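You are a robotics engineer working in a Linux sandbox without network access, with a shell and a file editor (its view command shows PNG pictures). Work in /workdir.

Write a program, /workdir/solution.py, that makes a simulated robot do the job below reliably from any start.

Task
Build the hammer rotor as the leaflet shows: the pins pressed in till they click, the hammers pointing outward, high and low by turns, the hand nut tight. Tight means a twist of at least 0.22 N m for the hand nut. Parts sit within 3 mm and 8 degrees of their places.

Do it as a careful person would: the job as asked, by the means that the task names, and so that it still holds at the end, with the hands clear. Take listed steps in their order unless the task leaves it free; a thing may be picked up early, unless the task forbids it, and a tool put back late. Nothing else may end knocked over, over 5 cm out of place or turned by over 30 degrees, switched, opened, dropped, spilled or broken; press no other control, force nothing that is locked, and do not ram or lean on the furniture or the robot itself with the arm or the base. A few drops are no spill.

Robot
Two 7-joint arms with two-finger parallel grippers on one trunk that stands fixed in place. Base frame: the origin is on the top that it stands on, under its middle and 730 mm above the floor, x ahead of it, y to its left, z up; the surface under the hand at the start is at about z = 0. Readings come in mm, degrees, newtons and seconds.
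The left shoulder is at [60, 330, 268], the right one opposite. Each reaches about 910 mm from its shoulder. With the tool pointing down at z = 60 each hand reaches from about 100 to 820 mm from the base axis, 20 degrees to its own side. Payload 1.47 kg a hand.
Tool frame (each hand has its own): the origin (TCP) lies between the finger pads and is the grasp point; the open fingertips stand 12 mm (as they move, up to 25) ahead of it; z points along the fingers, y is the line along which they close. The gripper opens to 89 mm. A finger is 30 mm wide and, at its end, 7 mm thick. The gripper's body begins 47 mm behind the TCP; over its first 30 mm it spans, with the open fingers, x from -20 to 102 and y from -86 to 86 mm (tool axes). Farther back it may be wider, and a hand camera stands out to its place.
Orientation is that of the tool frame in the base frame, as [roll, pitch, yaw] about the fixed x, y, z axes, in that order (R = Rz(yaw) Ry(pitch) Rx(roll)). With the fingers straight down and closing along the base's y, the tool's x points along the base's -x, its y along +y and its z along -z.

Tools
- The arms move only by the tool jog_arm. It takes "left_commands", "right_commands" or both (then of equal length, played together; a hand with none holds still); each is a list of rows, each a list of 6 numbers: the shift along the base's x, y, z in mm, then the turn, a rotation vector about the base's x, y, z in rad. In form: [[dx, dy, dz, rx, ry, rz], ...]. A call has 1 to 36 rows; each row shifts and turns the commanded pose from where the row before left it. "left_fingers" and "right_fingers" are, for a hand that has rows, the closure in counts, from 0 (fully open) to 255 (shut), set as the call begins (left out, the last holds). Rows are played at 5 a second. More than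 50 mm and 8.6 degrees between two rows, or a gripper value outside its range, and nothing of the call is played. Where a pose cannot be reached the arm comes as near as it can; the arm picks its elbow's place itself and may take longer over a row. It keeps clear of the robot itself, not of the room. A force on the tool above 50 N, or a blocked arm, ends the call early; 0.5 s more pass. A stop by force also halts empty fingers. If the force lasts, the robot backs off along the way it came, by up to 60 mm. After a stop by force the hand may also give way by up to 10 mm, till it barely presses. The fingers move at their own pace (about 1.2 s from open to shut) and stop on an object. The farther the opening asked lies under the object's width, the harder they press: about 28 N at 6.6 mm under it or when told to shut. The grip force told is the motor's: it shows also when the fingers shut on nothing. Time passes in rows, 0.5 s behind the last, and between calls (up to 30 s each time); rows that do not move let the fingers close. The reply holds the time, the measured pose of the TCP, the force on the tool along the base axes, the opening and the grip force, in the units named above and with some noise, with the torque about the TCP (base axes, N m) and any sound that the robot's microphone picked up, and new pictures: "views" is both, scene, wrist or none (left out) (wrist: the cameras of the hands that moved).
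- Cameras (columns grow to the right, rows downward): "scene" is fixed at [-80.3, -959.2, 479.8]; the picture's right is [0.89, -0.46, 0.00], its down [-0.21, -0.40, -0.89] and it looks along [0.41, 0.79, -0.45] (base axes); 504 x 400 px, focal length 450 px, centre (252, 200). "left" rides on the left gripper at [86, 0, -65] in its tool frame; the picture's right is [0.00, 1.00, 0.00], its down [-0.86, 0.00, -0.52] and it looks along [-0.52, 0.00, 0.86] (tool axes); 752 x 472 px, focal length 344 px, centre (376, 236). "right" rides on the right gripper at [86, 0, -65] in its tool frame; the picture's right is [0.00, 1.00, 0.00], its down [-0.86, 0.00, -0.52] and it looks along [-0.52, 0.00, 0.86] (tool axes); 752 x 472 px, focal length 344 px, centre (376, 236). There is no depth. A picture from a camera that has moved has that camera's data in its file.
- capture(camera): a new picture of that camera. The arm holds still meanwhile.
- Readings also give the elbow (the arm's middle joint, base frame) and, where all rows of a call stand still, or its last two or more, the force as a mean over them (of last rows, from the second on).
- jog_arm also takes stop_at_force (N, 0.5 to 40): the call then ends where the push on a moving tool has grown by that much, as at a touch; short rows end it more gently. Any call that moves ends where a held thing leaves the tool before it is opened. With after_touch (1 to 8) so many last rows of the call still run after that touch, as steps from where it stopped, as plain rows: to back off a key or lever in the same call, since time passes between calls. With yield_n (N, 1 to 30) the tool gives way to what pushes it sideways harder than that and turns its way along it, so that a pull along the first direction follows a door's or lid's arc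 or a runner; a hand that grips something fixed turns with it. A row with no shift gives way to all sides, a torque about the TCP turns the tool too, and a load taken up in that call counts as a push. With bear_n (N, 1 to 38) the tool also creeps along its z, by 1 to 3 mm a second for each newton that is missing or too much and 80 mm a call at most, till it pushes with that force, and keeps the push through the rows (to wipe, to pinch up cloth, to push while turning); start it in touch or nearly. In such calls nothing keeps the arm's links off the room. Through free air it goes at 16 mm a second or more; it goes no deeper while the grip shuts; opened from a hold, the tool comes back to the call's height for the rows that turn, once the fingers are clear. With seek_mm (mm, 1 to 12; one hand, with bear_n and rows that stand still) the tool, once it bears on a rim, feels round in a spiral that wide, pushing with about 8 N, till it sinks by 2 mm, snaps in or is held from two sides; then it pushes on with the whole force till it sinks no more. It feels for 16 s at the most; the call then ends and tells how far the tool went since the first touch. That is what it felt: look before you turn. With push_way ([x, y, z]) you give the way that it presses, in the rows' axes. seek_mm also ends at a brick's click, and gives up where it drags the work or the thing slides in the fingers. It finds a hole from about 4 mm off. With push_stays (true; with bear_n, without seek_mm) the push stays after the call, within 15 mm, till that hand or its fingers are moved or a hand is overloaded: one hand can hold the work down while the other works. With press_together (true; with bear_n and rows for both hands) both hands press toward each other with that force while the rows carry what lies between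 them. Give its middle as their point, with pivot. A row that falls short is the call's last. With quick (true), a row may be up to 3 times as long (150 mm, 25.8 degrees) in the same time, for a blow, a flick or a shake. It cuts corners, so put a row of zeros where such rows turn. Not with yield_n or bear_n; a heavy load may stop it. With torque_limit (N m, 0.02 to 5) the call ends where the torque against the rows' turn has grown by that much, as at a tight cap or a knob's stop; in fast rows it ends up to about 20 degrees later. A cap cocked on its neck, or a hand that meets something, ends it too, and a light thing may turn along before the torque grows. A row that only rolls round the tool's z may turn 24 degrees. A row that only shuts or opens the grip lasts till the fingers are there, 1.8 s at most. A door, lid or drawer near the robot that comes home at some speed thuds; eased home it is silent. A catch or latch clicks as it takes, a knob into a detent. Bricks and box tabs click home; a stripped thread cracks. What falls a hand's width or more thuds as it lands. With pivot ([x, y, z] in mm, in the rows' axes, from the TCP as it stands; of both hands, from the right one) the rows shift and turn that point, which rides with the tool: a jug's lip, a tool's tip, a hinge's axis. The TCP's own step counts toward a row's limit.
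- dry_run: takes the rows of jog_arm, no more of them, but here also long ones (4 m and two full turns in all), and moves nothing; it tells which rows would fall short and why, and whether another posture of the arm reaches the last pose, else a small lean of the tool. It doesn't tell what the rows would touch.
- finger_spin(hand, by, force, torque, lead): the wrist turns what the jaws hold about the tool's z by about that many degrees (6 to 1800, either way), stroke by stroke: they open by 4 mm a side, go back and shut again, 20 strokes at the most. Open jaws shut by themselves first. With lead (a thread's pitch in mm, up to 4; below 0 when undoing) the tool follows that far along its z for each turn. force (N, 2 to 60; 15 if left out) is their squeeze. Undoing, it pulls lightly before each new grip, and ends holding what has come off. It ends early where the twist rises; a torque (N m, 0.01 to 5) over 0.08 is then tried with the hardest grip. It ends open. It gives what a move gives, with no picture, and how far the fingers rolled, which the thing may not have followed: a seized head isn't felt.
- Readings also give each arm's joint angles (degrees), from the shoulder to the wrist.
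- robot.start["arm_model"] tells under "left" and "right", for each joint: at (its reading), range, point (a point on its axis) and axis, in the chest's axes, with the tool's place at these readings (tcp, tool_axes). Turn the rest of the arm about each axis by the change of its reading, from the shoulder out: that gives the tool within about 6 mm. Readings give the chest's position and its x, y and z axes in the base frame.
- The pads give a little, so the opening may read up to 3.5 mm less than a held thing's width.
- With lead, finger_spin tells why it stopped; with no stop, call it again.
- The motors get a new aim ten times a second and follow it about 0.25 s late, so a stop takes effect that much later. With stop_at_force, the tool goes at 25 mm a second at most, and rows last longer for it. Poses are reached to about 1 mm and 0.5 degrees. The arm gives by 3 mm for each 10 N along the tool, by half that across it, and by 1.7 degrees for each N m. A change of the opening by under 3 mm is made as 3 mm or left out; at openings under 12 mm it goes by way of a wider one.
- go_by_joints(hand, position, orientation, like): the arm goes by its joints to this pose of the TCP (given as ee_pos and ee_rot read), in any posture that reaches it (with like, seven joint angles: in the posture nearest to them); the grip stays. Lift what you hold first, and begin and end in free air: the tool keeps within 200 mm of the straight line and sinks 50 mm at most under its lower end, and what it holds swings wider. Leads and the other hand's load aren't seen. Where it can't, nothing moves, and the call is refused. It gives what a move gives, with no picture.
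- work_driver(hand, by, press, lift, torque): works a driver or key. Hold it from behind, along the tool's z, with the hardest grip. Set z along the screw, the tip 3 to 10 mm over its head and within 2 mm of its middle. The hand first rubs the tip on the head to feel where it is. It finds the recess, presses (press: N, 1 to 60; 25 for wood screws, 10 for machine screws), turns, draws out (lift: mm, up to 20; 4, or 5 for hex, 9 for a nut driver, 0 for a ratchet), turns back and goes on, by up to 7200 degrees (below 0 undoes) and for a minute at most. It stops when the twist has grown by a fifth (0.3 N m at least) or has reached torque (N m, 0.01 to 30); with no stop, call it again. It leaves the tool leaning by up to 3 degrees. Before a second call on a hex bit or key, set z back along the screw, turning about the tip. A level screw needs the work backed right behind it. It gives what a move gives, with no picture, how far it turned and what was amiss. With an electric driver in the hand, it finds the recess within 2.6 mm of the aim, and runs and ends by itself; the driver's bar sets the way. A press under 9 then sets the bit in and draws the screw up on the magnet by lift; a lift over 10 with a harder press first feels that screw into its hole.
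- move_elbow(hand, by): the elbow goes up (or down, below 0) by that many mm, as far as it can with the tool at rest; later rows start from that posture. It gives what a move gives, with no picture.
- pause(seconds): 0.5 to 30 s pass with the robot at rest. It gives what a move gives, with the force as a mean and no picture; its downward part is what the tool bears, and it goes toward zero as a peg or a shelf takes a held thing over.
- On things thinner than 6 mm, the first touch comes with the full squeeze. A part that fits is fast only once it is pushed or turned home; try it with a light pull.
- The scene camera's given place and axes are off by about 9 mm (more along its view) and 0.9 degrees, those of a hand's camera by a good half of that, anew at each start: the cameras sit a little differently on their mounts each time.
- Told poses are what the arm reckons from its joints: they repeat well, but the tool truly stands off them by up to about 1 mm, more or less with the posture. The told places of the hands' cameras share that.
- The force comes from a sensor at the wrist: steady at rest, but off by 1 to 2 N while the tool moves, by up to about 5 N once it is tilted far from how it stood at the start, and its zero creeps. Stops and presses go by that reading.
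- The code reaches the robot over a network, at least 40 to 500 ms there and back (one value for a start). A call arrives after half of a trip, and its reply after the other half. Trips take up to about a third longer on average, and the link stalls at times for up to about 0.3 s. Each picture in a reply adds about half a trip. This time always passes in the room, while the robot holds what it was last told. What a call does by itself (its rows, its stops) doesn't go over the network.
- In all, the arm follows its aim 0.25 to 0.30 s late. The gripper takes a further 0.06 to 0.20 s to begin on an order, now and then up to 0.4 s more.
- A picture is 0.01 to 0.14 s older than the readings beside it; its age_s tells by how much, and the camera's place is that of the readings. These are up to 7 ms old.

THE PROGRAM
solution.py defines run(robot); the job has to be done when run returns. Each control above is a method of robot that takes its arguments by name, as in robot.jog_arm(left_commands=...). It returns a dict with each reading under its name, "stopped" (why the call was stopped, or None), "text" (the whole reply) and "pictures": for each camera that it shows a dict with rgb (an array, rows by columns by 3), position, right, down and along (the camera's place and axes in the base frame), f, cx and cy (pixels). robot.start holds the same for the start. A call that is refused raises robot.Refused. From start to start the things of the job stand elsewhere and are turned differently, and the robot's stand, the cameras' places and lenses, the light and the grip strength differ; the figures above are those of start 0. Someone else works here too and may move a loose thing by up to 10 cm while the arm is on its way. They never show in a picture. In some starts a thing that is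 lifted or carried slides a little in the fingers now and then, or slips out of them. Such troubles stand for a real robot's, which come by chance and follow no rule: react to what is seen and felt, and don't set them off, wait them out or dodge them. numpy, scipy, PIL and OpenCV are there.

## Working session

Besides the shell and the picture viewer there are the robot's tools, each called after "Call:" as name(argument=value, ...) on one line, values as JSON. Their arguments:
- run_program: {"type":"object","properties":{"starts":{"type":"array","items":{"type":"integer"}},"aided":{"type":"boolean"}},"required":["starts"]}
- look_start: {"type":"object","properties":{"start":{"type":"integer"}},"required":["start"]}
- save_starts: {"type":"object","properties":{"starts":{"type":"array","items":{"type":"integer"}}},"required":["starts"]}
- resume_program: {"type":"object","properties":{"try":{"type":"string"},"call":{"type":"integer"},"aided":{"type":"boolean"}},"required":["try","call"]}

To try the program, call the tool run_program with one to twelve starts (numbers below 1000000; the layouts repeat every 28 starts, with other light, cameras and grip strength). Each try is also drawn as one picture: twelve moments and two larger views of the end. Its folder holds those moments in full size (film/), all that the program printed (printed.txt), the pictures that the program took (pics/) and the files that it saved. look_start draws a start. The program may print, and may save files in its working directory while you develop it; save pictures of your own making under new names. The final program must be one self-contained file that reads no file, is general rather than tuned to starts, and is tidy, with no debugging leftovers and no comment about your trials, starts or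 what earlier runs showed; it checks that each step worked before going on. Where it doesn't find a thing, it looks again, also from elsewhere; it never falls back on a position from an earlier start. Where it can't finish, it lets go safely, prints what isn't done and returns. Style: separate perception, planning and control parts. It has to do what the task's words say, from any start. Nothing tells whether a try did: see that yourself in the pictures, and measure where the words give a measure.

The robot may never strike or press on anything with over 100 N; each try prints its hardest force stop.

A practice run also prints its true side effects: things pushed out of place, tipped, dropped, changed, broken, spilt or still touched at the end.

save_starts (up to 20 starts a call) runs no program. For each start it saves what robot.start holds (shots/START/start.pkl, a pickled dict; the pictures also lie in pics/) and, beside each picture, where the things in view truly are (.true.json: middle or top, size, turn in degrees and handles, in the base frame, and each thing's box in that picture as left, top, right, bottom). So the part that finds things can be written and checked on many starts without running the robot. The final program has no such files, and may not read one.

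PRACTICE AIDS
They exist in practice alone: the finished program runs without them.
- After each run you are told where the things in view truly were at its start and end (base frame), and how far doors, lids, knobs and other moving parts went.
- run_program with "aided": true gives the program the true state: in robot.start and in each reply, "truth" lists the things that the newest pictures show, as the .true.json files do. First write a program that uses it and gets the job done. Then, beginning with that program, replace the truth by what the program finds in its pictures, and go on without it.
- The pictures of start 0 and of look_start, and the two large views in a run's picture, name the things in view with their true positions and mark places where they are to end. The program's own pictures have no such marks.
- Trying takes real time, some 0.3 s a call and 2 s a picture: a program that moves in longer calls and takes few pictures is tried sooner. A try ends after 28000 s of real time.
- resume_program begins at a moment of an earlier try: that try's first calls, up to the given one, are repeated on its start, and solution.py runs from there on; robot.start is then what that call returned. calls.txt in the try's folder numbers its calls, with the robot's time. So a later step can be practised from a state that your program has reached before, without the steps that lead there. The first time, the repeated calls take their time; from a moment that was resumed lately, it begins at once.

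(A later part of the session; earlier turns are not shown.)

```bash
cd /workdir && cat src/00_head.py src/10_geometry.py src/15_shapes.py
```

```text
"""Builds the hammer rotor of the leaflet with two arms.

Order of work: pins, lower spacers, hammers, upper spacers, disc, washer, hand nut.
The file has five parts: geometry, perception, planning, control and the job itself.
Lengths are in mm, forces in N and angles in degrees, rotation vectors in rad.
"""
import itertools
import math
from contextlib import suppress
from dataclasses import dataclass, field, replace
from functools import cache, cached_property

import cv2
import numpy as np
from scipy.spatial.transform import Rotation

# ======================================================================================
# Geometry: frames, solids and the shapes of the things
# ======================================================================================

UP = np.array([0.0, 0.0, 1.0])
FINGERS_DOWN = np.diag([-1.0, 1.0, -1.0])


def turn(rotvec):
    """Rotation matrix of a rotation vector."""
    return cv2.Rodrigues(np.asarray(rotvec, float).reshape(3, 1))[0]


def rotvec_of(matrix):
    return Rotation.from_matrix(matrix).as_rotvec()


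def about_x(angle):
    return turn([math.radians(angle), 0, 0])


def about_y(angle):
    return turn([0, math.radians(angle), 0])


def about_z(angle):
    return turn([0, 0, math.radians(angle)])


def length(vector):
    return float(np.linalg.norm(vector))


def unit(vector):
    return np.asarray(vector, float) / max(length(vector), 1e-12)


def heading(vector):
    return math.degrees(math.atan2(vector[1], vector[0]))


def level(angle):
    """Horizontal unit vector with that heading."""
    return np.array([math.cos(math.radians(angle)), math.sin(math.radians(angle)), 0.0])


def wrap(angle, period=360.0):
    return (angle + period / 2) % period - period / 2


def swing(a, b):
    """Rotation vector of the shortest turn from direction a to direction b."""
    axis = np.cross(a, b)
    return unit(axis) * math.atan2(length(axis), a @ b)


@dataclass(frozen=True, eq=False)
class Pose:
    p: np.ndarray
    R: np.ndarray

    def __matmul__(self, other):
        return Pose(self.p + self.R @ other.p, self.R @ other.R)

    def inverse(self):
        return Pose(-self.R.T @ self.p, self.R.T)

    def out(self, points):
        """From this frame to its parent."""
        return np.asarray(points, float) @ self.R.T + self.p

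    def into(self, points):
        """From the parent to this frame."""
        return (np.asarray(points, float) - self.p) @ self.R

    def shifted(self, shift):
        return Pose(self.p + shift, self.R)

    def raised(self, dz):
        return self.shifted(dz * UP)

    def at_height(self, z):
        return self.raised(z - self.p[2])

    def twisted(self, twist):
        """Shifted by twist[:3] and turned about its own origin by twist[3:]."""
        return Pose(self.p + twist[:3], turn(twist[3:]) @ self.R)

    @property
    def yaw(self):
        return heading(self.R[:, 0])

    @property
    def tilt(self):
        return math.degrees(math.acos(min(1.0, abs(self.R[2, 2]))))


def upright(x, y, z, yaw=0.0):
    return Pose(np.array([x, y, z], float), about_z(yaw))


def circle(radius, count):
    """Points of a level circle about the origin, with their outward normals and tangents."""
    angle = (np.arange(count) + 0.5) * 2 * np.pi / count
    normal = np.stack([np.cos(angle), np.sin(angle), np.zeros(count)], 1)
    return radius * normal, normal, np.cross(UP, normal)


def slab_span(start, step, low, high):
    """Range of t in which start + t * step lies between low and high."""
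    step = np.where(np.abs(step) < 1e-9, 1e-9, step)
    a, b = (low - start) / step, (high - start) / step
    return np.minimum(a, b), np.maximum(a, b)


class Cylinder:
    """Solid cylinder along z; rims tells whether its lower and upper rim show (None: no edge shows)."""

    def __init__(self, radius, z0, z1, x=0.0, y=0.0, rims=(True, True)):
        self.radius, self.z0, self.z1, self.rims = radius, z0, z1, rims
        self.foot = np.array([x, y, 0.0])
        self.rim = circle(radius, int(12 + 1.6 * radius))
        self.heights = np.linspace(z0, z1, int((z1 - z0) / 2.5) + 2)[1:-1, None] * UP

    def widened(self, margin):
        return Cylinder(self.radius + margin, self.z0, self.z1, *self.foot[:2])

    def edges(self, eye):
        """Yields (points, tangents) of the edges that face the eye."""
        if self.rims is None:
            return
        points, normal, tangent = self.rim
        offset = eye - self.foot
        facing = normal @ offset > self.radius
        for shown, z, cap in zip(self.rims, (self.z0, self.z1), (eye[2] < self.z0, eye[2] > self.z1)):
            if shown:
                keep = facing | cap
                yield points[keep] + self.foot + z * UP, tangent[keep]
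        distance = math.hypot(offset[0], offset[1])
        if distance > 1.5 * self.radius:
            spread = math.degrees(math.acos(self.radius / distance))
            for side in (-spread, spread):
                line = self.foot + self.radius * level(heading(offset) + side) + self.heights
                yield line, np.broadcast_to(UP, line.shape)

    def hides(self, points, eye, slack=0.5):
        start, step = points - self.foot, eye - points
        a = step[:, 0] ** 2 + step[:, 1] ** 2 + 1e-9
        b = start[:, 0] * step[:, 0] + start[:, 1] * step[:, 1]
        c = start[:, 0] ** 2 + start[:, 1] ** 2 - (self.radius - slack) ** 2
        root = np.sqrt(np.maximum(b * b - a * c, 0))
        enter, leave = slab_span(start[:, 2], step[:, 2], self.z0 + slack, self.z1 - slack)
        return np.maximum(np.maximum(enter, (-b - root) / a), 0) < np.minimum(np.minimum(leave, (root - b) / a), 1)

    def distance(self, points):
        radial = np.hypot(points[..., 0] - self.foot[0], points[..., 1] - self.foot[1]) - self.radius
        axial = np.maximum(self.z0 - points[..., 2], points[..., 2] - self.z1)
        return np.hypot(np.maximum(radial, 0), np.maximum(axial, 0)) + np.minimum(np.maximum(radial, axial), 0)

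    def surface(self):
        heights = np.linspace(self.z0, self.z1, int((self.z1 - self.z0) / 12) + 2)
        return np.vstack([self.rim[0][::3] + self.foot + z * UP for z in heights])


class Block:
    """Solid box between two corners."""

    def __init__(self, low, high):
        self.low, self.high = np.array(low, float), np.array(high, float)
        self.lines = []
        for along in range(3):
            across = [k for k in range(3) if k != along]
            count = min(int((self.high[along] - self.low[along]) / 2.5), 60)
            for sides in itertools.product((0, 1), repeat=2):
                line = np.zeros((count + 2, 3))
                line[:, along] = np.linspace(self.low[along], self.high[along], count + 2)
                for k, side in zip(across, sides):
                    line[:, k] = self.high[k] if side else self.low[k]
                self.lines.append((along, across, sides, line))

    def widened(self, margin):
        return Block(self.low - [margin, margin, 0], self.high + [margin, margin, 0])

    def edges(self, eye):
        """Yields the level edges that face the eye; upright ones are short and rounded."""
        seen = (eye < self.low, eye > self.high)
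        for along, across, sides, line in self.lines:
            if along != 2 and any(seen[side][k] for k, side in zip(across, sides)):
                yield line[1:-1], np.broadcast_to(np.eye(3)[along], line[1:-1].shape)

    def hides(self, points, eye, slack=0.5):
        enter, leave = slab_span(points, eye - points, self.low + slack, self.high - slack)
        return np.maximum(enter.max(1), 0) < np.minimum(leave.min(1), 1)

    def distance(self, points):
        beyond = np.maximum(self.low - points, points - self.high)
        return np.linalg.norm(np.maximum(beyond, 0), axis=-1) + np.minimum(beyond.max(-1), 0)

    def surface(self):
        return np.vstack([np.vstack([line[::3], line[-1:]]) for *_, line in self.lines])


class Ring:
    """Circular edge in a face that looks up (facing 1) or down (-1), such as the mouth of a bore."""

    def __init__(self, radius, z, facing=1, x=0.0, y=0.0):
        self.radius, self.facing = radius, facing
        self.centre = np.array([x, y, z], float)
        points, _, self.tangent = circle(radius, int(12 + 1.6 * radius))
        self.points = points + self.centre

    def edges(self, eye):
        if unit(eye - self.centre)[2] * self.facing > 0.2:
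            yield self.points, self.tangent


class Shape:
    """Solids and rings of one kind of thing, in its own frame."""

    def __init__(self, name, solids, rings=()):
        self.name, self.solids, self.rings = name, list(solids), list(rings)
        self.surface = np.vstack([solid.surface() for solid in self.solids])
        self.bottom, self.top = self.surface[:, 2].min(), self.surface[:, 2].max()
        self.extent = np.linalg.norm(self.surface, axis=1).max()

    def hides(self, points, eye):
        return np.any([solid.hides(points, eye) for solid in self.solids], axis=0)

    def edges(self, eye):
        pieces = [piece for item in self.solids + self.rings for piece in item.edges(eye)]
        if not pieces:
            return np.zeros((0, 3)), np.zeros((0, 3))
        points, tangents = (np.vstack(column) for column in zip(*pieces))
        keep = ~self.hides(points, eye) if len(self.solids) > 1 else slice(None)
        return points[keep], tangents[keep]

    def distance(self, points):
        return np.min([solid.distance(points) for solid in self.solids], axis=0)


@dataclass(eq=False)
class Thing:
    shape: Shape
    pose: Pose

    def distance(self, points):
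        return self.shape.distance(self.pose.into(points))

    def surface(self):
        return self.pose.out(self.shape.surface)

    def hides(self, points, eye):
        return self.shape.hides(self.pose.into(points), self.pose.into(eye))


class Group:
    """Things that keep their places to each other; serves as one shape."""

    def __init__(self, name, members):
        self.name, self.members = name, list(members)
        self.surface = np.vstack([member.surface() for member in self.members])
        self.extent = np.linalg.norm(self.surface, axis=1).max()

    def hides(self, points, eye):
        return np.any([member.hides(points, eye) for member in self.members], axis=0)

    def edges(self, eye):
        points, tangents = [], []
        for member in self.members:
            local, tangent = member.shape.edges(member.pose.into(eye))
            points.append(member.pose.out(local))
            tangents.append(tangent @ member.pose.R.T)
        points, tangents = np.vstack(points), np.vstack(tangents)
        keep = ~self.hides(points, eye)
        return points[keep], tangents[keep]

    def distance(self, points):
        return np.min([member.distance(points) for member in self.members], axis=0)


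def gap(thing, others, far=20.0):
    """Least distance between a thing and the others, up to far."""
    points, least = thing.surface(), far
    middle = (points.min(0) + points.max(0)) / 2
    radius = np.linalg.norm(points - middle, axis=1).max()
    for other in others:
        reach = other.shape.extent + far
        if length(other.pose.p - middle) > reach + radius or thing.distance(other.pose.p) > reach:
            continue
        near = points[np.linalg.norm(points - other.pose.p, axis=1) < reach]
        least = min(least, thing.distance(other.surface()).min(), other.distance(near).min(initial=far))
    return least


def mouths(radius, half_height, x=0.0):
    return [Ring(radius, side * half_height, side, x) for side in (1, -1)]


PIN_CIRCLE = 42.0
FLANGE_TOP = 18.0
BOSS_TOP = 67.0
SHAFT_TOP = 106.6
BOARD_TOP = 8.0
RAIL_TOP = 15.0
HAMMER_HOLE = 18.0
SNAP_RING = -29.3
HOLES = [PIN_CIRCLE * level(90 * k) for k in range(4)]
SOCKET_PLACES = [(84.0, y) for y in (-84.0, -28.0, 28.0, 84.0)]

# The hub and the boards have their origin on the table, the loose parts in their middle.
HUB = Shape("rotor hub",
            [Cylinder(55, 0, FLANGE_TOP, rims=(False, True)), Cylinder(15, FLANGE_TOP, BOSS_TOP),
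             Cylinder(5, BOSS_TOP, SHAFT_TOP, rims=(False, False))],
            [Ring(6.0, FLANGE_TOP, 1, x, y) for x, y, _ in HOLES] + [Ring(3.8, SHAFT_TOP)])
FLANGE = Shape("flange", HUB.solids[:1])
SPINDLE = Shape("spindle", HUB.solids[1:])
PIN = Shape("pin", [Cylinder(4.9, SNAP_RING, 32.8), Cylinder(3.3, -35, 35)])
LONG = Shape("long spacer", [Cylinder(9.75, -14.6, 14.6), Cylinder(9, -15, 15, rims=None)], mouths(5.4, 14.6))
SHORT = Shape("short spacer", [Cylinder(9.75, -4.6, 4.6), Cylinder(9, -5, 5, rims=None)], mouths(5.4, 4.6))
HAMMER = Shape("hammer", [Block((-29, -11, -4), (29, 11, 4))],
               mouths(5.8, 4, HAMMER_HOLE) + mouths(5.8, 4, -HAMMER_HOLE))
DISC = Shape("rotor disc", [Cylinder(17.7, -2, 12), Cylinder(55, -12, -2)],
             [Ring(5.5, 12)] + [Ring(6.7, -2, 1, x, y) for x, y, _ in HOLES])
WASHER = Shape("washer", [Cylinder(16.8, -2, 2)], mouths(5.6, 2))
NUT = Shape("hand nut", [Cylinder(19.9, -3, 8), Cylinder(9.3, -8, -3)], mouths(5.1, 8))
PART_COUNTS = {DISC: 1, HAMMER: 4, WASHER: 1, NUT: 1, PIN: 4, SHORT: 4, LONG: 4}

BOARD = Shape("board", [Block((-149.6, -119.5, 0), (149.6, 119.5, BOARD_TOP))])
SOCKETS = Shape("sockets", [Cylinder(10.5, BOARD_TOP, 23.8, x, y) for x, y in SOCKET_PLACES],
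                [Ring(6.1, 23.8, 1, x, y) for x, y in SOCKET_PLACES])
RAILS = Shape("rails", [Block((x - 3, -108, BOARD_TOP), (x + 3, 108, RAIL_TOP)) for x in (-107.5, -72.5)])
PEDESTAL = Shape("pedestal", [Cylinder(12, BOARD_TOP, RAIL_TOP, 20, -70)])

# The leaflet's x runs up its face from the middle of its foot; the stand lies behind that face.
LEAFLET_WIDTH, LEAFLET_SLOPE = 414.0, 61.0
SHEET = Shape("sheet", [Block((0, -LEAFLET_WIDTH / 2, -1), (308, LEAFLET_WIDTH / 2, 0))])
LEAFLET = Shape("leaflet", [Block((0, -LEAFLET_WIDTH / 2, -180), (310, LEAFLET_WIDTH / 2, 0))])

ARM_FOOT = Shape("arm foot", [Cylinder(65, 0, 16), Cylinder(50, 16, 170), Cylinder(72, 170, 330)])
TRUNK = Shape("trunk", [Cylinder(58, 0, 130), Cylinder(35, 130, 600, x=-20)])
HAND_CAMERA = np.array([86.0, 0.0, -65.0])
PAD_HALF_WIDTH = 15.5
WIDEST = 89.0


def fingertip(opening):
    """How far the fingertips stand ahead of the TCP at that opening."""
    return float(np.interp(opening, [0, 8, 19, 33, 47, 68, 89], [24.6, 25.0, 25.2, 24.7, 23.3, 19.4, 12.6]))


def finger_shape(opening, margin=0.0):
    tip, inner = fingertip(opening), opening / 2
    solids = []
    for side in (1, -1):
        for half_width, thickness, back, front in ((PAD_HALF_WIDTH, 7, tip - 60, tip), (11, 15, tip - 75, tip - 8)):
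            y0, y1 = sorted((side * inner, side * (inner + thickness)))
            solids.append(Block(np.array([-half_width, y0, back]) - margin, np.array([half_width, y1, front]) + margin))
    return Shape("fingers", solids)


@cache
def gripper_shape(opening):
    """Fingers, knuckles, body, camera and its bracket, in the tool frame."""
    knuckle, root, inner = 54 + 0.4 * opening, fingertip(opening) - 40, opening / 2
    links = [Block((-16, min(side * near, side * far), back), (16, max(side * near, side * far), front))
             for near, far, back, front in ((inner, inner + 22, root - 14, root), (min(inner, 10), knuckle, -90, root - 14))
             for side in (1, -1)]
    return Shape("gripper", finger_shape(opening).solids + links + [
        Block((-29, -56, -80), (29, 56, -47)), Block((-39, -56, -200), (39, 56, -80)),
        Block((68, -17, -95), (110, 17, -52)), Block((29, -7, -130), (85, 7, -80))])
```

```bash
cd /workdir && cat src/20_perception.py
```

```text
# ======================================================================================
# Perception: cameras, fitting shapes to the edges in pictures, finding things
# ======================================================================================

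# From the logarithms of red, green and blue to lightness, warmth and greenness, kept as 16-bit integers.
TONES = np.array([[1 / 3, 1 / 3, 1 / 3], [0.7, 0, -0.7], [-0.35, 0.7, -0.35]])
TONE_UNIT = 4096


def edge_directions(image, grain=None):
    """Doubled-angle gradient directions, near 1 long on edges and near 0 on grain; and that grain."""
    gx = cv2.Sobel(image, cv2.CV_32F, 1, 0, scale=1 / 8 / TONE_UNIT)
    gy = cv2.Sobel(image, cv2.CV_32F, 0, 1, scale=1 / 8 / TONE_UNIT)
    xx, yy, xy = (cv2.transform(a * b, np.ones((1, 3))) for a, b in ((gx, gx), (gy, gy), (gx, gy)))
    grain = grain or max(math.sqrt(np.percentile((xx + yy)[::3, ::3], 35)), 0.004)
    norm = xx + yy + (2.5 * grain) ** 2
    return cv2.merge([(xx - yy) / norm, 2 * xy / norm]), grain


class Mount:
    """How a hand camera truly differs from its told place: a shift and a turn in its own axes."""

    def __init__(self):
        self.error = upright(0, 0, 0)
        self.known = False


class View:
    """One picture of a hand camera, with the pose and the opening of that hand."""

    def __init__(self, picture, mount, tool, opening):
        self.told = Pose(np.array(picture["position"], float), Rotation.from_matrix(
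            np.column_stack([picture["right"], picture["down"], picture["along"]])).as_matrix())
        self.focal, self.centre = picture["f"], np.array([picture["cx"], picture["cy"]]) - 0.5
        self.mount, self.tool, self.opening = mount, tool, opening
        self.fingers = Thing(finger_shape(opening), tool)
        rgb = cv2.GaussianBlur(np.asarray(picture["rgb"], np.float32)[..., :3], (0, 0), 0.8)
        self.size = np.array(rgb.shape[1::-1])
        self.tones = cv2.transform(np.log(rgb + 25), TONE_UNIT * TONES).astype(np.int16)
        direction, self.grain = edge_directions(self.tones)
        self.direction = (128.5 + 127 * direction).astype(np.uint8)

    @property
    def camera(self):
        return self.told @ self.mount.error

    def project(self, points):
        local = self.camera.into(points)
        return self.centre + self.focal * local[..., :2] / np.maximum(local[..., 2:], 1.0)

    def ray(self, pixels):
        """Directions in the base frame in which those pixels look."""
        plane = (np.asarray(pixels, float) - self.centre) / self.focal
        return np.concatenate([plane, np.ones_like(plane[..., :1])], -1) @ self.camera.R.T

    def on_level(self, pixels, z):
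        """Points at height z that those pixels show."""
        ray, eye = self.ray(pixels), self.camera.p
        return eye + ray * ((z - eye[2]) / np.minimum(ray[..., 2:], -1e-3))

    def inside(self, pixels, border=3):
        return np.all((pixels >= border) & (pixels < self.size - 1 - border), axis=-1)

    def silhouette(self, thing):
        """Mask of the pixels that the thing covers."""
        mask = np.zeros(self.tones.shape[:2], np.uint8)
        for solid in thing.shape.solids:
            points = thing.pose.out(solid.surface())
            points = points[self.camera.into(points)[:, 2] > 10]
            if len(points) > 2:
                cv2.fillConvexPoly(mask, cv2.convexHull(self.project(points).round().astype(np.int32)), 1)
        return mask > 0

    def free_of_fingers(self):
        return ~self.silhouette(Thing(finger_shape(self.opening, 2.5 if self.mount.known else 9), self.tool))

    def colours(self):
        """Lightness, warmth and greenness as logarithms, with the table top at zero."""
        rgb = np.exp(cv2.transform(self.tones.astype(np.float32), np.linalg.inv(TONE_UNIT * TONES))) - 25
        red, green, blue = cv2.split(np.log(cv2.GaussianBlur(rgb, (0, 0), 0.6) + 4))
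        colours = cv2.merge([(red + green + blue) / 3, red - blue, green - (red + blue) / 2])
        seen = colours[::3, ::3][self.free_of_fingers()[::3, ::3]]
        seen = seen[seen[:, 0] > np.median(seen[:, 0]) - 0.6]
        low, high = np.percentile(seen[:, 1], [72, 92])
        return colours - np.median(seen[(seen[:, 1] >= low) & (seen[:, 1] <= high)], 0)

    def outline(self, shape, pose, blockers=()):
        """Visible edge points of a shape: in its own frame, as pixels, and their normals in the picture."""
        eye = self.camera.p
        local, tangent = shape.edges(pose.into(eye))
        points = pose.out(local)
        pixels, ahead = self.project(np.stack([points, pose.out(local + 0.5 * tangent)]))
        keep = self.inside(pixels)
        sight = pose.p - eye
        for other in (self.fingers, *blockers):
            along = np.clip((other.pose.p - eye) @ sight / (sight @ sight), 0, 1)
            if keep.any() and length(eye + along * sight - other.pose.p) < other.shape.extent + shape.extent:
                keep &= ~other.hides(points, eye)
        step = (ahead - pixels)[keep]
        normals = step[:, ::-1] * [1, -1] / np.maximum(np.linalg.norm(step, axis=1, keepdims=True), 1e-9)
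        return local[keep], pixels[keep], normals


def sample(image, pixels):
    """Bilinear samples of an image at a two-dimensional array of pixels."""
    samples = cv2.remap(image, pixels.astype(np.float32), None, cv2.INTER_LINEAR, borderMode=cv2.BORDER_REPLICATE)
    return samples.astype(np.float32)


def agreement(view, pixels, normals):
    """From -1 to 1: how well the picture's edges at those pixels run across those normals."""
    double = np.stack([normals[:, 0] ** 2 - normals[:, 1] ** 2, 2 * normals[:, 0] * normals[:, 1]], 1)
    return ((sample(view.direction, pixels) - 128) * (double / 127).astype(np.float32)).sum(-1)


@dataclass
class Matches:
    """Edge points of a shape and where one view shows them."""
    view: View
    local: np.ndarray
    normals: np.ndarray
    found: np.ndarray
    weights: np.ndarray

    def misses(self, pose):
        return ((self.view.project(pose.out(self.local)) - self.found) * self.normals).sum(1)


def match(view, shape, pose, reach, blockers=()):
    """Looks for an edge within reach pixels of each visible edge point of the shape."""
    local, pixels, normals = view.outline(shape, pose, blockers)
    if len(local) < 6:
        return None
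    offsets = np.arange(-reach - 1, reach + 1.01, 0.5)
    profile = sample(view.tones, pixels[:, None] + offsets[:, None] * normals[:, None])
    slope = np.linalg.norm(profile[:, 2:] - profile[:, :-2], axis=2)
    left, middle, right, offsets = slope[:, :-2], slope[:, 1:-1], slope[:, 2:], offsets[2:-2]
    aligned = np.maximum(agreement(view, pixels + offsets[:, None, None] * normals, normals).T, 0)
    merit = ((middle >= left) & (middle > right)) * np.sqrt(middle) * aligned * np.exp(-(offsets / reach) ** 2)
    best = (np.arange(len(local)), merit.argmax(1))
    bend = np.minimum(left[best] - 2 * middle[best] + right[best], -1e-9)
    offset = offsets[best[1]] + np.clip(0.25 * (left[best] - right[best]) / bend, -0.3, 0.3)
    return Matches(view, local, normals, pixels + offset[:, None] * normals, aligned[best] * (merit[best] > 0))


def solve(misses, weights, start, scale, rounds=3):
    """Robust Gauss-Newton fit; the unknowns are scaled to a prior of mean 0 and spread 1."""
    x = np.array(start, float)
    for _ in range(rounds):
        miss = misses(x)
        slopes = np.stack([(misses(x + step) - miss) / 1e-3 for step in 1e-3 * np.eye(len(x))], 1)
        trust = weights / (1 + (miss / scale) ** 2) ** 2
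        x -= np.linalg.solve(slopes.T @ (slopes * trust[:, None]) + np.eye(len(x)), slopes.T @ (trust * miss) + x)
    return x


def freedom(shift=(0, 0, 0), tilt=(0, 0, 0), axes=np.eye(3)):
    """The ways in which a fit may move a shape: the spreads along and about the given axes."""
    basis = np.kron(np.eye(2), axes) * np.concatenate([shift, np.radians(tilt)])
    return basis[:, np.any(basis != 0, axis=0)]


@dataclass
class Fit:
    pose: Pose
    quality: float = 0.0
    points: int = 0


def judge(views, shape, pose, blockers=()):
    """Quality, from 0 to 1, with which the views show the shape at that pose."""
    matches = [m for view in views if (m := match(view, shape, pose, 2.0, blockers))]
    if not matches:
        return Fit(pose)
    hits = np.concatenate([m.weights * np.exp(-0.5 * (m.misses(pose) / 0.9) ** 2) for m in matches])
    return Fit(pose, float(hits.mean()), len(hits))


def refine(views, shape, start, basis, blockers=(), reaches=(4, 2.5, 1.5)):
    """Moves the shape, as far as the basis allows, until its edges lie on those in the views."""
    x = np.zeros(basis.shape[1])
    for reach in reaches:
        matches = [m for view in views if (m := match(view, shape, start.twisted(basis @ x), reach, blockers))]
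        if not matches:
            return Fit(start)

        def misses(x, matches=matches):
            pose = start.twisted(basis @ x)
            return np.concatenate([m.misses(pose) for m in matches])

        x = solve(misses, np.concatenate([m.weights for m in matches]), x, 0.8 * reach)
    return judge(views, shape, start.twisted(basis @ x), blockers)


def grid(radius, step, first=(1, 0, 0), second=(0, 1, 0)):
    """Shifts that fill a disc in the plane of two directions."""
    ticks = step * np.arange(-int(radius / step), int(radius / step) + 1)
    a, b = (part.ravel() for part in np.meshgrid(ticks, ticks))
    keep = np.hypot(a, b) <= radius
    return np.outer(a[keep], first) + np.outer(b[keep], second)


def slide(views, shape, pose, shifts, blockers=()):
    """Tries the shape at each of the shifts; returns the best score and its pose."""
    total, count = np.zeros(len(shifts)), 0
    for view in views:
        local, _, normals = view.outline(shape, pose, blockers)
        thin = len(local) // 120 + 1
        if len(local) >= 6:
            pixels = view.project(pose.out(local[::thin]) + shifts[:, None])
            total += (agreement(view, pixels, normals[::thin]) * view.inside(pixels)).sum(1)
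            count += pixels.shape[1]
    best = total.argmax()
    return total[best] / (count + 10), pose.shifted(shifts[best])


def best_slide(views, shape, poses, shifts, blockers=()):
    """The one of the poses, with the one of the shifts, at which the views show the shape best."""
    return max((slide(views, shape, pose, shifts, blockers) for pose in poses), key=lambda tried: tried[0])[1]


def hub_in_view(view, guess, radius=24):
    """The hub as one view shows it, left free to make up for the errors of that camera's mount."""
    pose = best_slide([view], HUB, [guess.raised(dz) for dz in (-10, -5, 0, 5, 10)], grid(radius, 1.2))
    return refine([view], HUB, pose, freedom((10, 10, 10), (2, 2, 5)), reaches=(6, 4, 2.5, 1.5))


def calibrate(views, guess):
    """Sets the mount of one camera from its views of the bare hub; returns the hub's pose or None."""
    mount = views[0].mount
    fits = [hub_in_view(view, guess) for view in views]
    if min(fit.quality for fit in fits) < 0.45:
        return None
    matches = [match(view, HUB, fit.pose, 1.5) for view, fit in zip(views, fits)]
    weights = np.concatenate([m.weights for m in matches])
    before, mount_basis, hub_basis = mount.error, freedom((8, 8, 8), (1, 1, 1)), freedom((20, 20, 0), (0, 0, 10))

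    def misses(x):
        mount.error, hub = before.twisted(mount_basis @ x[:6]), guess.twisted(hub_basis @ x[6:9])
        return np.concatenate([m.misses(hub.shifted(0.05 * play)) for m, play in zip(matches, x[9:].reshape(-1, 3))])

    x = np.zeros(9 + 3 * len(views))
    for scale in (40, 4, 1.2):
        x = solve(misses, weights, x, scale)
    misses(x)
    hub = guess.twisted(hub_basis @ x[6:9])
    if max(np.median(np.abs(m.misses(hub))) for m in matches) > 1.2:
        mount.error = before
        return None
    mount.known = True
    return hub
```

```bash
cd /workdir && cat src/25_find.py
```

```text
FLAT = freedom((4, 4, 0), (0, 0, 5))
FREE = freedom((4, 4, 4), (15, 15, 15))
SEEN = 0.35
CLEARLY_SEEN = 0.5
COLOURS = {SHORT: "brass", LONG: "dark", NUT: "red"}
YAWS = {DISC: range(0, 90, 5), HAMMER: range(0, 180, 5), WASHER: [0], NUT: [0]}
# Tilts and heights at which a round part leans on the edge of a board.
LEANING_ON_BOARD = {SHORT: ((26, 9.3), (38, 10)), LONG: ((-72, 15),), NUT: ((18, 13),)}


def correlate(image, kernel):
    return cv2.filter2D(image.astype(np.float32), -1, kernel.astype(np.float32), borderType=cv2.BORDER_CONSTANT)


def is_table(colours):
    return (np.abs(colours[..., 1]) < 0.095) & (np.abs(colours[..., 2]) < 0.065) & (colours[..., 0] > -0.9)


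class TableTop:
    """Where the table top was seen, in 2 mm cells from the corner low."""

    def __init__(self, bare, low):
        self.bare, self.low = bare, low
        wide = cv2.morphologyEx(bare.astype(np.uint8), cv2.MORPH_OPEN, np.ones((9, 9)))
        self.outline = cv2.convexHull((low + 2 * np.argwhere(wide | (not wide.any()))).astype(np.float32))

    def is_bare(self, point, radius):
        """Whether nothing but table top shows round that point."""
        cells = ((point[:2] + grid(radius, 2)[:, :2] - self.low) / 2).round().astype(int)
        return np.all((cells >= 0) & (cells < self.bare.shape)) and self.bare[tuple(cells.T)].mean() > 0.97

    def bears(self, point):
        return cv2.pointPolygonTest(self.outline, (float(point[0]), float(point[1])), True) > 5


class Survey:
    """Several views, laid over each other on a rectangle of the table."""

    def __init__(self, views, low, high):
        self.views, self.low, self.high = views, np.array(low, float), np.array(high, float)
        self.free = [255 * view.free_of_fingers().astype(np.uint8) for view in views]

    def cell_counts(self, step):
        return tuple(int(count) for count in np.ceil((self.high - self.low) / step))

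    def layers(self, step, z, image_of, reach=math.inf):
        """Yields each view, the window of cells that it covers at height z, its image there, and where that is valid."""
        for view, free in zip(self.views, self.free):
            camera = view.camera
            corners = view.on_level(view.size * np.array([[0, 0], [0, 1], [1, 0], [1, 1]]), z)[:, :2]
            corners = (np.clip(corners, camera.p[:2] - reach, camera.p[:2] + reach) - self.low) / step
            first, last = np.clip([corners.min(0), corners.max(0)], 0, self.cell_counts(step)).astype(int)
            rows, columns = map(int, last - first)
            if min(rows, columns) < 4:
                continue
            lens = np.array([[view.focal, 0, view.centre[0]], [0, view.focal, view.centre[1]], [0, 0, 1]])
            origin = (*(self.low + step * first), z) - camera.p
            warp = lens @ camera.R.T @ np.column_stack([(0, step, 0), (step, 0, 0), origin])
            image, valid = (cv2.warpPerspective(source, warp, (columns, rows), flags=cv2.INTER_LINEAR | cv2.WARP_INVERSE_MAP)
                            for source in (image_of(view), free))
            yield view, tuple(map(slice, first, last)), image, cv2.erode(valid, np.ones((3, 3))) == 255

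    @cached_property
    def colour_maps(self):
        """For each 2 mm cell its median colour (NaN where no view shows it), and whether any view shows table there."""
        stack = np.full((len(self.views), *self.cell_counts(2), 3), 127, np.int8)
        count, table = np.zeros(self.cell_counts(2), int), np.zeros(self.cell_counts(2), bool)
        for layer, (_, window, image, valid) in zip(stack, self.layers(2, BOARD_TOP, View.colours)):
            layer[window][valid] = np.clip(np.round(50 * image[valid]), -126, 126)
            count[window] += valid
            table[window] |= valid & is_table(image)
        stack.sort(0)
        middle = sum(np.take_along_axis(stack, rank[None, ..., None], 0)[0] / np.float32(100)
                     for rank in ((count - 1) // 2, count // 2))
        return np.where(count[..., None] > 0, middle, np.nan), table

    @property
    def colours(self):
        return self.colour_maps[0]

    @cached_property
    def table(self):
        return TableTop(is_table(self.colours), self.low)

    def edge_map(self, z):
        """Mean edge direction of the views at height z, in 1.25 mm cells."""
        total = np.zeros((*self.cell_counts(1.25), 2), np.float32)
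        count = np.full((*self.cell_counts(1.25), 1), 0.5, np.float32)
        for view, window, image, valid in self.layers(1.25, z, lambda view: view.tones, 480):
            total[window] += edge_directions(image, view.grain)[0] * valid[..., None]
            count[window] += valid[..., None]
        return total / count

    def peaks(self, score_maps, step, count, apart):
        """Yields (score, number of the map, position) of the highest peaks in a series of score maps."""
        best, layer = np.full(self.cell_counts(step), -1, np.float32), np.zeros(self.cell_counts(step), np.uint8)
        for number, scores in enumerate(score_maps):
            layer[scores > best] = number
            np.maximum(best, scores, out=best)
        for _ in range(count):
            cell = np.unravel_index(best.argmax(), best.shape)
            yield best[cell], layer[cell], self.low + step * np.array(cell)
            cv2.circle(best, (int(cell[1]), int(cell[0])), int(apart / step), -1.0, -1)

    def outline_peaks(self, shape, rest, yaws, count):
        """Poses at which the edges that the shape shows from above are found best."""
        local, tangents = shape.edges(rest.into(rest.p + 1e5 * UP))
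        heights = rest.out(local)[:, 2]
        z = np.sort(heights)[len(heights) // 2]
        keep, half = np.abs(heights - z) < 2, int(shape.extent / 1.25) + 2
        edges = cv2.split(self.edge_map(z))

        def scores(yaw):
            R = about_z(yaw) @ rest.R
            cells = tuple(((local[keep] @ R.T)[:, :2] / 1.25 + half).round().astype(int).T)
            tx, ty, _ = (tangents[keep] @ R.T).T
            kernels = np.zeros((2, 2 * half + 1, 2 * half + 1))
            np.add.at(kernels[0], cells, (tx * tx - ty * ty) / len(tx))
            np.add.at(kernels[1], cells, -2 * tx * ty / len(tx))
            return sum(map(correlate, edges, kernels))

        return [Pose(np.array([*place, rest.p[2]]), about_z(yaws[layer]) @ rest.R)
                for score, layer, place in self.peaks(map(scores, yaws), 1.25, count, 20) if score > 0.2]

    def likeness(self, colour):
        """From 0 to 1 for each cell: how clearly it is "brass", "red", "dark", or "gleam" (a thin bright streak)."""
        light, warm, green = cv2.split(np.nan_to_num(self.colours))
        if colour == "gleam":
            brush = cv2.getStructuringElement(cv2.MORPH_ELLIPSE, (7, 7))
            return np.clip(cv2.morphologyEx(light, cv2.MORPH_TOPHAT, brush) / 0.4, 0, 1)
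        if colour == "dark":
            around = cv2.medianBlur(np.clip(160 + 50 * light, 0, 255).astype(np.uint8), 41) / np.float32(50) - 3.2
            return np.clip((around - light - 0.25) / 0.9, 0, 1) * (warm < 0.08)
        return np.clip((warm - 0.1) / 0.3, 0, 1) * ((green < -0.2) if colour == "red" else (green > -0.15))

    def spots(self, colour, radius):
        """Level poses at the middles of the patches of that colour and about that radius."""
        likeness = cv2.GaussianBlur(self.likeness(colour), (0, 0), radius / 3)
        likeness *= likeness >= cv2.dilate(likeness, np.ones((5, 5)))
        return [upright(*place, 0) for score, _, place in self.peaks([likeness], 2, 300, 14) if score > 0.15]

    def streaks(self, colour, half_length, half_width):
        """Level poses along the streaks of that colour and about that size."""
        mask, x, y = np.sqrt(self.likeness(colour)), half_length, half_width
        regions = [(mask, -x, -x / 3, -y, y), (mask, -x / 3, x / 3, -y, y), (mask, x / 3, x, -y, y),
                   (1 - 0.7 * mask, -x, x, y + 2, y + 8), (1 - 0.7 * mask, -x, x, -y - 8, -y - 2),
                   (1 - 0.7 * mask, x + 3, x + 13, -y, y), (1 - 0.7 * mask, -x - 13, -x - 3, -y, y)]
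        return [pose for _, pose in self.best_rectangle(regions, range(0, 180, 6), 300, 16, step=2)]

    def best_rectangle(self, regions, yaws, count, apart, step=4):
        """Poses at which each (mask, x0, x1, y0, y1) of the regions is filled best by its mask, with their scores."""
        half = int(max(math.hypot(max(map(abs, r[1:3])), max(map(abs, r[3:]))) for r in regions) / step) + 1
        ticks = step * np.arange(-half, half + 1.0)
        cells = np.stack([*np.meshgrid(ticks, ticks, indexing="ij"), np.zeros((len(ticks),) * 2)], -1)
        masks = [mask[::step // 2, ::step // 2] for mask, *_ in regions]

        def scores(yaw):
            x, y, _ = np.moveaxis(cells @ about_z(yaw), -1, 0)
            kernels = [(x >= x0) & (x <= x1) & (y >= y0) & (y <= y1) for _, x0, x1, y0, y1 in regions]
            return math.prod(correlate(mask, kernel / kernel.sum()) for mask, kernel in zip(masks, kernels))

        return [(score, upright(*place, 0, yaws[layer]))
                for score, layer, place in self.peaks(map(scores, yaws), step, count, apart)]

    def views_of(self, point, blockers=(), most=5):
        """The nearest views in which the point is in plain sight."""
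        seeing = []
        for view, free in zip(self.views, self.free):
            pixel, eye = view.project(point), view.camera.p
            if (view.inside(pixel, 12) and free[int(pixel[1]), int(pixel[0])]
                    and not any(thing.hides([point], eye)[0] for thing in blockers if thing.shape is LEAFLET)):
                seeing.append(view)
        return sorted(seeing, key=lambda view: length(view.camera.p - point))[:most]


def find_hub(views):
    """Rough pose of the bare hub from single views, so that the cameras need not be calibrated; or None."""
    sightings = []
    for view in views:
        middle = view.on_level(view.centre, 0)[:2]
        for spot in Survey([view], middle - 400, middle + 400).outline_peaks(FLANGE, upright(0, 0, 0), [0], 2):
            pose = best_slide([view], HUB, [spot @ upright(0, 0, 0, yaw) for yaw in range(0, 90, 3)], grid(3, 1))
            hub = hub_in_view(view, pose, 10)
            spindle = judge([view], SPINDLE, hub.pose)
            if hub.points > 200 and hub.quality > 0.45 and spindle.points > 50 and spindle.quality > 0.3:
                sightings.append((hub.quality * spindle.quality, hub.pose))
    if not sightings:
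        return None
    _, best = max(sightings, key=lambda sighting: sighting[0])
    return upright(*best.p[:2], 0, best.yaw)


def find_boards(survey):
    """The two grey boards with their sockets, rails and pedestal."""
    unseen = 0.4 * np.isnan(survey.colours[..., 0])
    grey, table = (survey.colours[..., 1] < -0.18) + unseen, is_table(survey.colours) + unseen
    x, y = BOARD.solids[0].high[:2]
    regions = [(grey, -x, x, -y, y)] * 2 + [(table, x, x + 16, -y, y), (table, -x - 16, -x, -y, y),
                                            (table, -x, x, y, y + 16), (table, -x, x, -y - 16, -y)]
    things = []
    for score, pose in survey.best_rectangle(regions, range(0, 180, 3), 2, 200):
        if score < 0.08:
            continue
        views = survey.views_of(pose.p, most=6)
        pose = refine(views, BOARD, pose, FLAT, reaches=(7, 4, 2.5, 1.5)).pose
        shape, pose = max(itertools.product((SOCKETS, RAILS), (pose, pose @ upright(0, 0, 0, 180))),
                          key=lambda choice: judge(views, *choice).quality)
        things += [Thing(BOARD, pose), Thing(shape, pose)] + [Thing(PEDESTAL, pose)] * (shape is RAILS)
    return things


def find_leaflet(survey, boards):
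    """The leaflet's stand: a straight foot with table before it and at both its ends."""
    colours, table = survey.colour_maps
    paper = (colours[..., 1] < -0.08) & ~table
    w = LEAFLET_WIDTH / 2
    regions = [(paper, 4, 40, -w, -w / 3), (paper, 4, 40, -w / 3, w / 3), (paper, 4, 40, w / 3, w),
               (table, -20, 4, -w, w), (table, 4, 40, w, w + 28), (table, 4, 40, -w - 28, -w)]
    for score, foot in survey.best_rectangle(regions, range(0, 360, 3), 8, 100):
        if score > 0.1 and all(board.distance(foot.out([20, 0, 0])) > 0 for board in boards):
            face = Pose(foot.p, foot.R @ about_y(-LEAFLET_SLOPE))
            return [Thing(LEAFLET, refine(survey.views, SHEET, face, FLAT, reaches=(8, 4, 2)).pose)]
    return []


def find_fixtures(survey):
    boards = find_boards(survey)
    return boards + find_leaflet(survey, boards)


def supports(things):
    """Those of the things, and of the rotor's members, that have a level top: each with the height of that top."""
    tops = {BOARD: BOARD_TOP, RAILS: RAIL_TOP, PEDESTAL: RAIL_TOP}
    found = [(thing, tops[thing.shape]) for thing in things if thing.shape in tops]
    tops = {HUB: FLANGE_TOP, HAMMER: HAMMER.top, DISC: DISC.solids[1].z1}
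    return found + [(Thing(member.shape, thing.pose @ member.pose), round(member.pose.p[2] + tops[member.shape]))
                    for thing in things if isinstance(thing.shape, Group)
                    for member in thing.shape.members if member.shape in tops]


def support_heights(points, things):
    """For each point, the height of the top that a part would lie on there."""
    flat = np.asarray(points) * [1, 1, 0]
    return np.max([flat[..., 2]] + [z * (thing.distance(flat + (z - 2) * UP) < 0) for thing, z in supports(things)], axis=0)


def lowest(shape, pose):
    return pose.out(shape.surface)[:, 2].min()


def laid(shape, spot, turns, things):
    """The part in each of the turns, on each of the tops near the spot."""
    heights = set(support_heights(spot.p + grid(shape.extent + 6, 5), things))
    poses = [Pose(spot.p * [1, 1, 0], spot.R @ R) for R in turns]
    return [pose.raised(z - lowest(shape, pose)) for pose in poses for z in heights]


def tipped(tilts, step=15):
    """Turns by each of the tilts, to sides that are about a step apart."""
    return [about_z(yaw) @ about_y(tilt) @ about_z(-yaw) for tilt in tilts
            for yaw in np.linspace(0, 360, int(360 * math.sin(math.radians(tilt)) / step) + 1, endpoint=False)]


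def usual_poses(survey, shape, things):
    """Yields groups of poses; each group holds the ways in which a part may have been laid out at one place."""
    if shape is PIN:
        for rack in (thing for thing in things if thing.shape is SOCKETS):
            yield from ([rack.pose @ upright(x, y, BOARD_TOP - PIN.bottom)] for x, y in SOCKET_PLACES)
    elif shape in COLOURS:
        boards = [thing for thing in things if thing.shape is BOARD]
        turns = tipped((0, 90, 180)) if shape is NUT else tipped((0, 90))[:14]
        for spot in survey.spots(COLOURS[shape], shape.solids[0].radius):
            ring = 20 * circle(1, 24)[0]
            downhill = -support_heights(spot.p + ring, boards) @ ring
            yield laid(shape, spot, turns, boards) + [
                Pose(spot.p + z * UP, about_z(heading(downhill)) @ about_y(tilt))
                for tilt, z in LEANING_ON_BOARD[shape] if length(downhill) > 1]
    else:
        rest = upright(0, 0, (BOARD_TOP if shape is DISC else RAIL_TOP) - shape.bottom)
        yield from ([pose] for pose in survey.outline_peaks(shape, rest, YAWS[shape], PART_COUNTS[shape] + 3))


def fallen_poses(survey, shape, things):
    """Like usual_poses, for a part that has fallen and may lean on anything."""
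    def free(spots, most=6):
        return itertools.islice((spot for spot in spots if is_free(survey, spot.p, things)), most)

    if shape is PIN:
        streaks = [spot @ upright(0, aside, 0) for spot in free(survey.streaks("gleam", 32, 2.5)) for aside in (-4, 0, 4)]
        searches = [(streaks, [about_y(tilt) for tilt in range(50, 131, 5)])]
        searches += [(free(survey.outline_peaks(PIN, upright(0, 0, z - PIN.bottom), [0], 20)), [np.eye(3)])
                     for z in (0, BOARD_TOP)]
    elif shape is HAMMER:
        searches = [(free(survey.streaks("dark", 28, 10)),
                     [about_z(yaw) @ about_y(pitch) @ about_x(roll) for yaw, pitch, roll
                      in itertools.product((-7, 0, 7), range(-27, 28, 9), (-40, -20, 0, 20, 40, 90))])]
    else:
        searches = []
        if shape in COLOURS:
            turns = tipped(range(0, 181 if shape is NUT else 91, 18), 18)
            searches.append((free(survey.spots(COLOURS[shape], shape.solids[0].radius), 10), turns))
        if shape in YAWS:
            turns = tipped((0, 7, 14, 21), 7) if shape is DISC else tipped((0, 15, 30))
            for z in {0, 4, 12} | {z for _, z in supports(things)}:
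                searches.append((free(survey.outline_peaks(shape, upright(0, 0, z - shape.bottom), YAWS[shape], 5), 2), turns))
    return (laid(shape, spot, turns, things) for spots, turns in searches for spot in spots)


def is_free(survey, point, things):
    """Whether a place is on the table, in sight, and not taken by one of the things."""
    height = support_heights(point, things)
    over = point * [1, 1, 0] + np.outer([height + 3, height + 10], UP)
    return ((height > 0 or survey.table.bears(point)) and len(survey.views_of(over[1], things)) >= 2
            and all(thing.distance(over).min() > 0 for thing in things if thing.shape is not SOCKETS))


def along_pin(views, pose, heights, sideways=0.0):
    """Lightness, for each view, of the pin's near side at those heights on it and so far off its axis."""
    rows = []
    for view in views:
        toward = unit(pose.into(view.camera.p) * [1, 1, 0])
        points = np.outer(heights, UP) + 4.9 * toward + sideways * np.cross(UP, toward)
        rows.append(sample(view.tones, view.project(pose.out(points))[None])[0, :, 0] / TONE_UNIT)
    return np.array(rows)


def gleam(views, pose):
    """From 0 to 1: how much of a lying pin's back is brighter than both its flanks."""
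    left, back, right = (np.array([along_pin(views, pose, range(-26, 27, 4), side) for side in sides])
                         for sides in ((-6.5, -5), (-1.5, 0, 1.5), (5, 6.5)))
    return np.clip((back.max(0) - np.maximum(left.min(0), right.min(0))) / 0.2, 0, 1).mean()


def allow_for_shine(views, shape, fit):
    """A pin mirrors what is round it, so that its outline is faint; when it lies, its gleam tells more."""
    if shape is not PIN:
        return fit
    return replace(fit, quality=fit.quality * (0.6 + gleam(views, fit.pose) if fit.pose.tilt > 30 else 1.3))


def ring_down(views, pose, blockers):
    """The pose of a pin, turned end for end if need be, at which the dark snap ring shows at its foot."""
    def merit(pose):
        line = along_pin(views, pose, SNAP_RING + np.arange(-3, 3.1, 0.75))
        shade = (np.minimum(line[:, :3].max(1), line[:, -3:].max(1)) - line[:, 3:-3].min(1)).mean()
        return shade + judge(views, PIN, pose, blockers).quality

    shifts = np.outer(np.arange(-7, 7.1, 0.5), pose.R[:, 2]) * (pose.tilt > 30)
    return max((slide(views, PIN, Pose(pose.p, pose.R @ about_x(flip)), shifts, blockers)[1] for flip in (0, 180)), key=merit)


def settle(views, shape, pose, blockers):
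    """Fits a part freely, then sets it on the top that bears it; squarely, unless something props it up."""
    pose = refine(views, shape, pose, FREE, blockers, (3, 2, 1.5)).pose
    axis = pose.R[:, 2]
    square = np.sign(axis[2]) * UP if pose.tilt < 45 else unit(axis * [1, 1, 0])
    props = [thing for thing in blockers if thing.surface()[:, 2].max() > lowest(shape, pose) + 4.5]
    heights = set(support_heights(pose.out(shape.surface), blockers))
    fits = []
    for R, bonus in [(turn(swing(axis, square)) @ pose.R, 0.05)] + [(pose.R, 0.0)] * bool(gap(Thing(shape, pose), props) < 4):
        foot = lowest(shape, Pose(pose.p, R))
        rise = min((z - foot for z in heights), key=abs)
        fit = refine(views, shape, Pose(pose.p + rise * (rise > -4) * UP, R), FLAT, blockers, (2, 1.5))
        fits.append((fit.quality + bonus, fit))
    fit = max(fits, key=lambda rated: rated[0])[1]
    in_socket = any(thing.shape is SOCKETS and thing.distance(fit.pose.p - 25 * UP) < 0 for thing in blockers)
    if shape is PIN and not in_socket:
        fit = judge(views, PIN, ring_down(views, fit.pose, blockers), blockers)
    return allow_for_shine(views, shape, fit)


def overlaps(thing, others):
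    """Whether the thing would stick deep in one of the others."""
    points = np.vstack([thing.surface(), thing.pose.p])
    return any(other.distance(points).min() < -3.0 or thing.distance(other.pose.p) < (6 if other.shape is thing.shape else 1)
               for other in others if not (thing.shape is PIN and other.shape is SOCKETS))


def sightings(survey, shape, groups, things, doubts):
    """Yields (merit, part) for the best fits in each group of poses; a place that proved wrong before counts less."""
    for poses in groups:
        if is_free(survey, poses[0].p, things):
            views = survey.views_of(poses[0].p, things)
            shifts = grid(10 if len(poses) > 1 and shape is not PIN else 2.6, 1.25)
            tried = sorted((slide(views, shape, pose, shifts) for pose in poses), key=lambda result: -result[0])
            for fit in (settle(views, shape, pose, things) for score, pose in tried[:3] if score > 0.17):
                if fit.quality > SEEN and fit.points > 50:
                    doubt = 0.1 * sum(length(fit.pose.p - place) < 10 for place in doubts)
                    yield fit.quality * fit.points / (fit.points + 20) - doubt, Thing(shape, fit.pose)


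def find_parts(survey, things, wanted, known=(), doubts=()):
    """The wanted number of loose parts of each shape; the search widens until all are seen clearly."""
    def lacks(parts, shape):
        return sum(part.shape is shape for part in parts) < wanted[shape]

    def choose(least):
        parts = []
        for merit, part in sorted(seen, key=lambda sighting: -sighting[0]):
            if merit > least and lacks(parts, part.shape) and not overlaps(part, things + parts):
                parts.append(part)
        return parts

    def last_poses(survey, shape, things):
        return [[part.pose] for part in known if part.shape is shape]

    seen, clear = [], []
    for search, shape in itertools.product((last_poses, usual_poses, fallen_poses), wanted):
        if lacks(clear, shape):
            seen += sightings(survey, shape, search(survey, shape, things + clear), things + clear, doubts)
            clear = choose(CLEARLY_SEEN)
    return choose(-math.inf)


def track(views, thing, blockers=(), radius=12):
    """Fit of a thing that is looked for on its support, within radius of where it was."""
    shifted = best_slide(views, thing.shape, [thing.pose], grid(radius, 1), blockers)
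    stayed, moved = (allow_for_shine(views, thing.shape, refine(views, thing.shape, pose, FLAT, blockers, (5, 3, 1.5)))
                     for pose in (thing.pose, shifted))
    return moved if moved.quality > stayed.quality + 0.06 else stayed


def find_rotor(survey, rotor):
    """Fit of the partly built rotor, wherever the survey shows it; its spindle tells it from the loose disc."""
    def merit(fit):
        views = survey.views_of(fit.pose.p + 40 * UP, most=3)
        spindle = judge(views, SPINDLE, fit.pose, [Thing(rotor.shape, fit.pose)])
        change = length(fit.pose.p - rotor.pose.p) / 2000 + abs(wrap(fit.pose.yaw - rotor.pose.yaw)) / 9000
        return (fit.quality + 0.5 * spindle.quality) * (fit.points > 200) - change

    plate = next((member for member in rotor.shape.members if member.shape is DISC), Thing(FLANGE, upright(0, 0, 0)))
    fits = [track(survey.views_of(rotor.pose.p + 40 * UP, most=3), rotor)]
    for spot in survey.outline_peaks(plate.shape, plate.pose, [0], 3):
        views = survey.views_of(spot.p, most=3)
        pose = best_slide(views, rotor.shape, [upright(*spot.p[:2], 0, yaw) for yaw in range(0, 180, 3)], grid(3, 1))
        fits += [refine(views, rotor.shape, pose @ upright(0, 0, 0, quarter), FLAT) for quarter in (0, 90, 180, 270)]
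    return max(fits, key=merit)


def find_load(view, load, blockers):
    """Fit, in the tool frame, of the held part; the farther it seems to have slid, the plainer that has to be."""
    start, y = view.tool @ load.pose, view.tool.R[:, 1]
    x, pads = unit(np.cross(y, UP)), view.tool.out([0, 0, fingertip(view.opening) - 6])

    def slip(fit):
        across = (fit.pose.p - start.p) @ np.cross(y, unit(start.p - view.camera.p))
        return abs(across), math.degrees(length(swing(fit.pose.R[:, 2], start.R[:, 2])))

    def merit(fit):
        return (fit.quality - 0.3) * min(fit.points / max(stayed.points, 1), 1) - 0.008 * sum(slip(fit))

    basis = freedom((0.3, 0.5, 2), (1, 3, 1), np.column_stack([x, y, UP]))
    stayed, fits = refine([view], load.shape, start, basis, blockers), []
    for angle in range(-32, 33, 8):
        R = turn(math.radians(angle) * y)
        _, pose = slide([view], load.shape, Pose(pads + R @ (start.p - pads), R @ start.R), grid(10, 0.7, x / 12, UP), blockers)
        fits.append(refine([view], load.shape, pose, basis, blockers))
    moved = max(fits, key=merit)
    fit = moved if merit(moved) > merit(stayed) + 0.06 else stayed
    shift, angle = slip(fit)
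    return replace(fit, pose=view.tool.inverse() @ fit.pose if shift > 1.3 or angle > 4.5 else load.pose)


def find_seated(views, world, seat):
    """Fit, in the hub's frame, of the part on a seat; a hammer may have swung and sagged on its pin."""
    hub, others = world.rotor.pose, [Thing(world.rotor_shape(but=seat), world.rotor.pose)]
    pose = hub @ seat.pose
    if seat.shape is HAMMER:
        poses = [hub @ swung(seat, angle, sag) for angle in range(-90, 91, 2) for sag in (0, 4, 8)]
        pose = best_slide(views, HAMMER, poses, grid(1, 1), others)
    elif seat.shape is NUT:
        pose = best_slide(views, NUT, [pose.raised(dz) for dz in np.arange(0, 12, 0.5)], grid(1, 1), others)
    fit = refine(views, seat.shape, pose, freedom((1, 1, 2), (3, 3, 4), pose.R), others, (5, 3, 1.5))
    return replace(fit, pose=hub.inverse() @ fit.pose)
```

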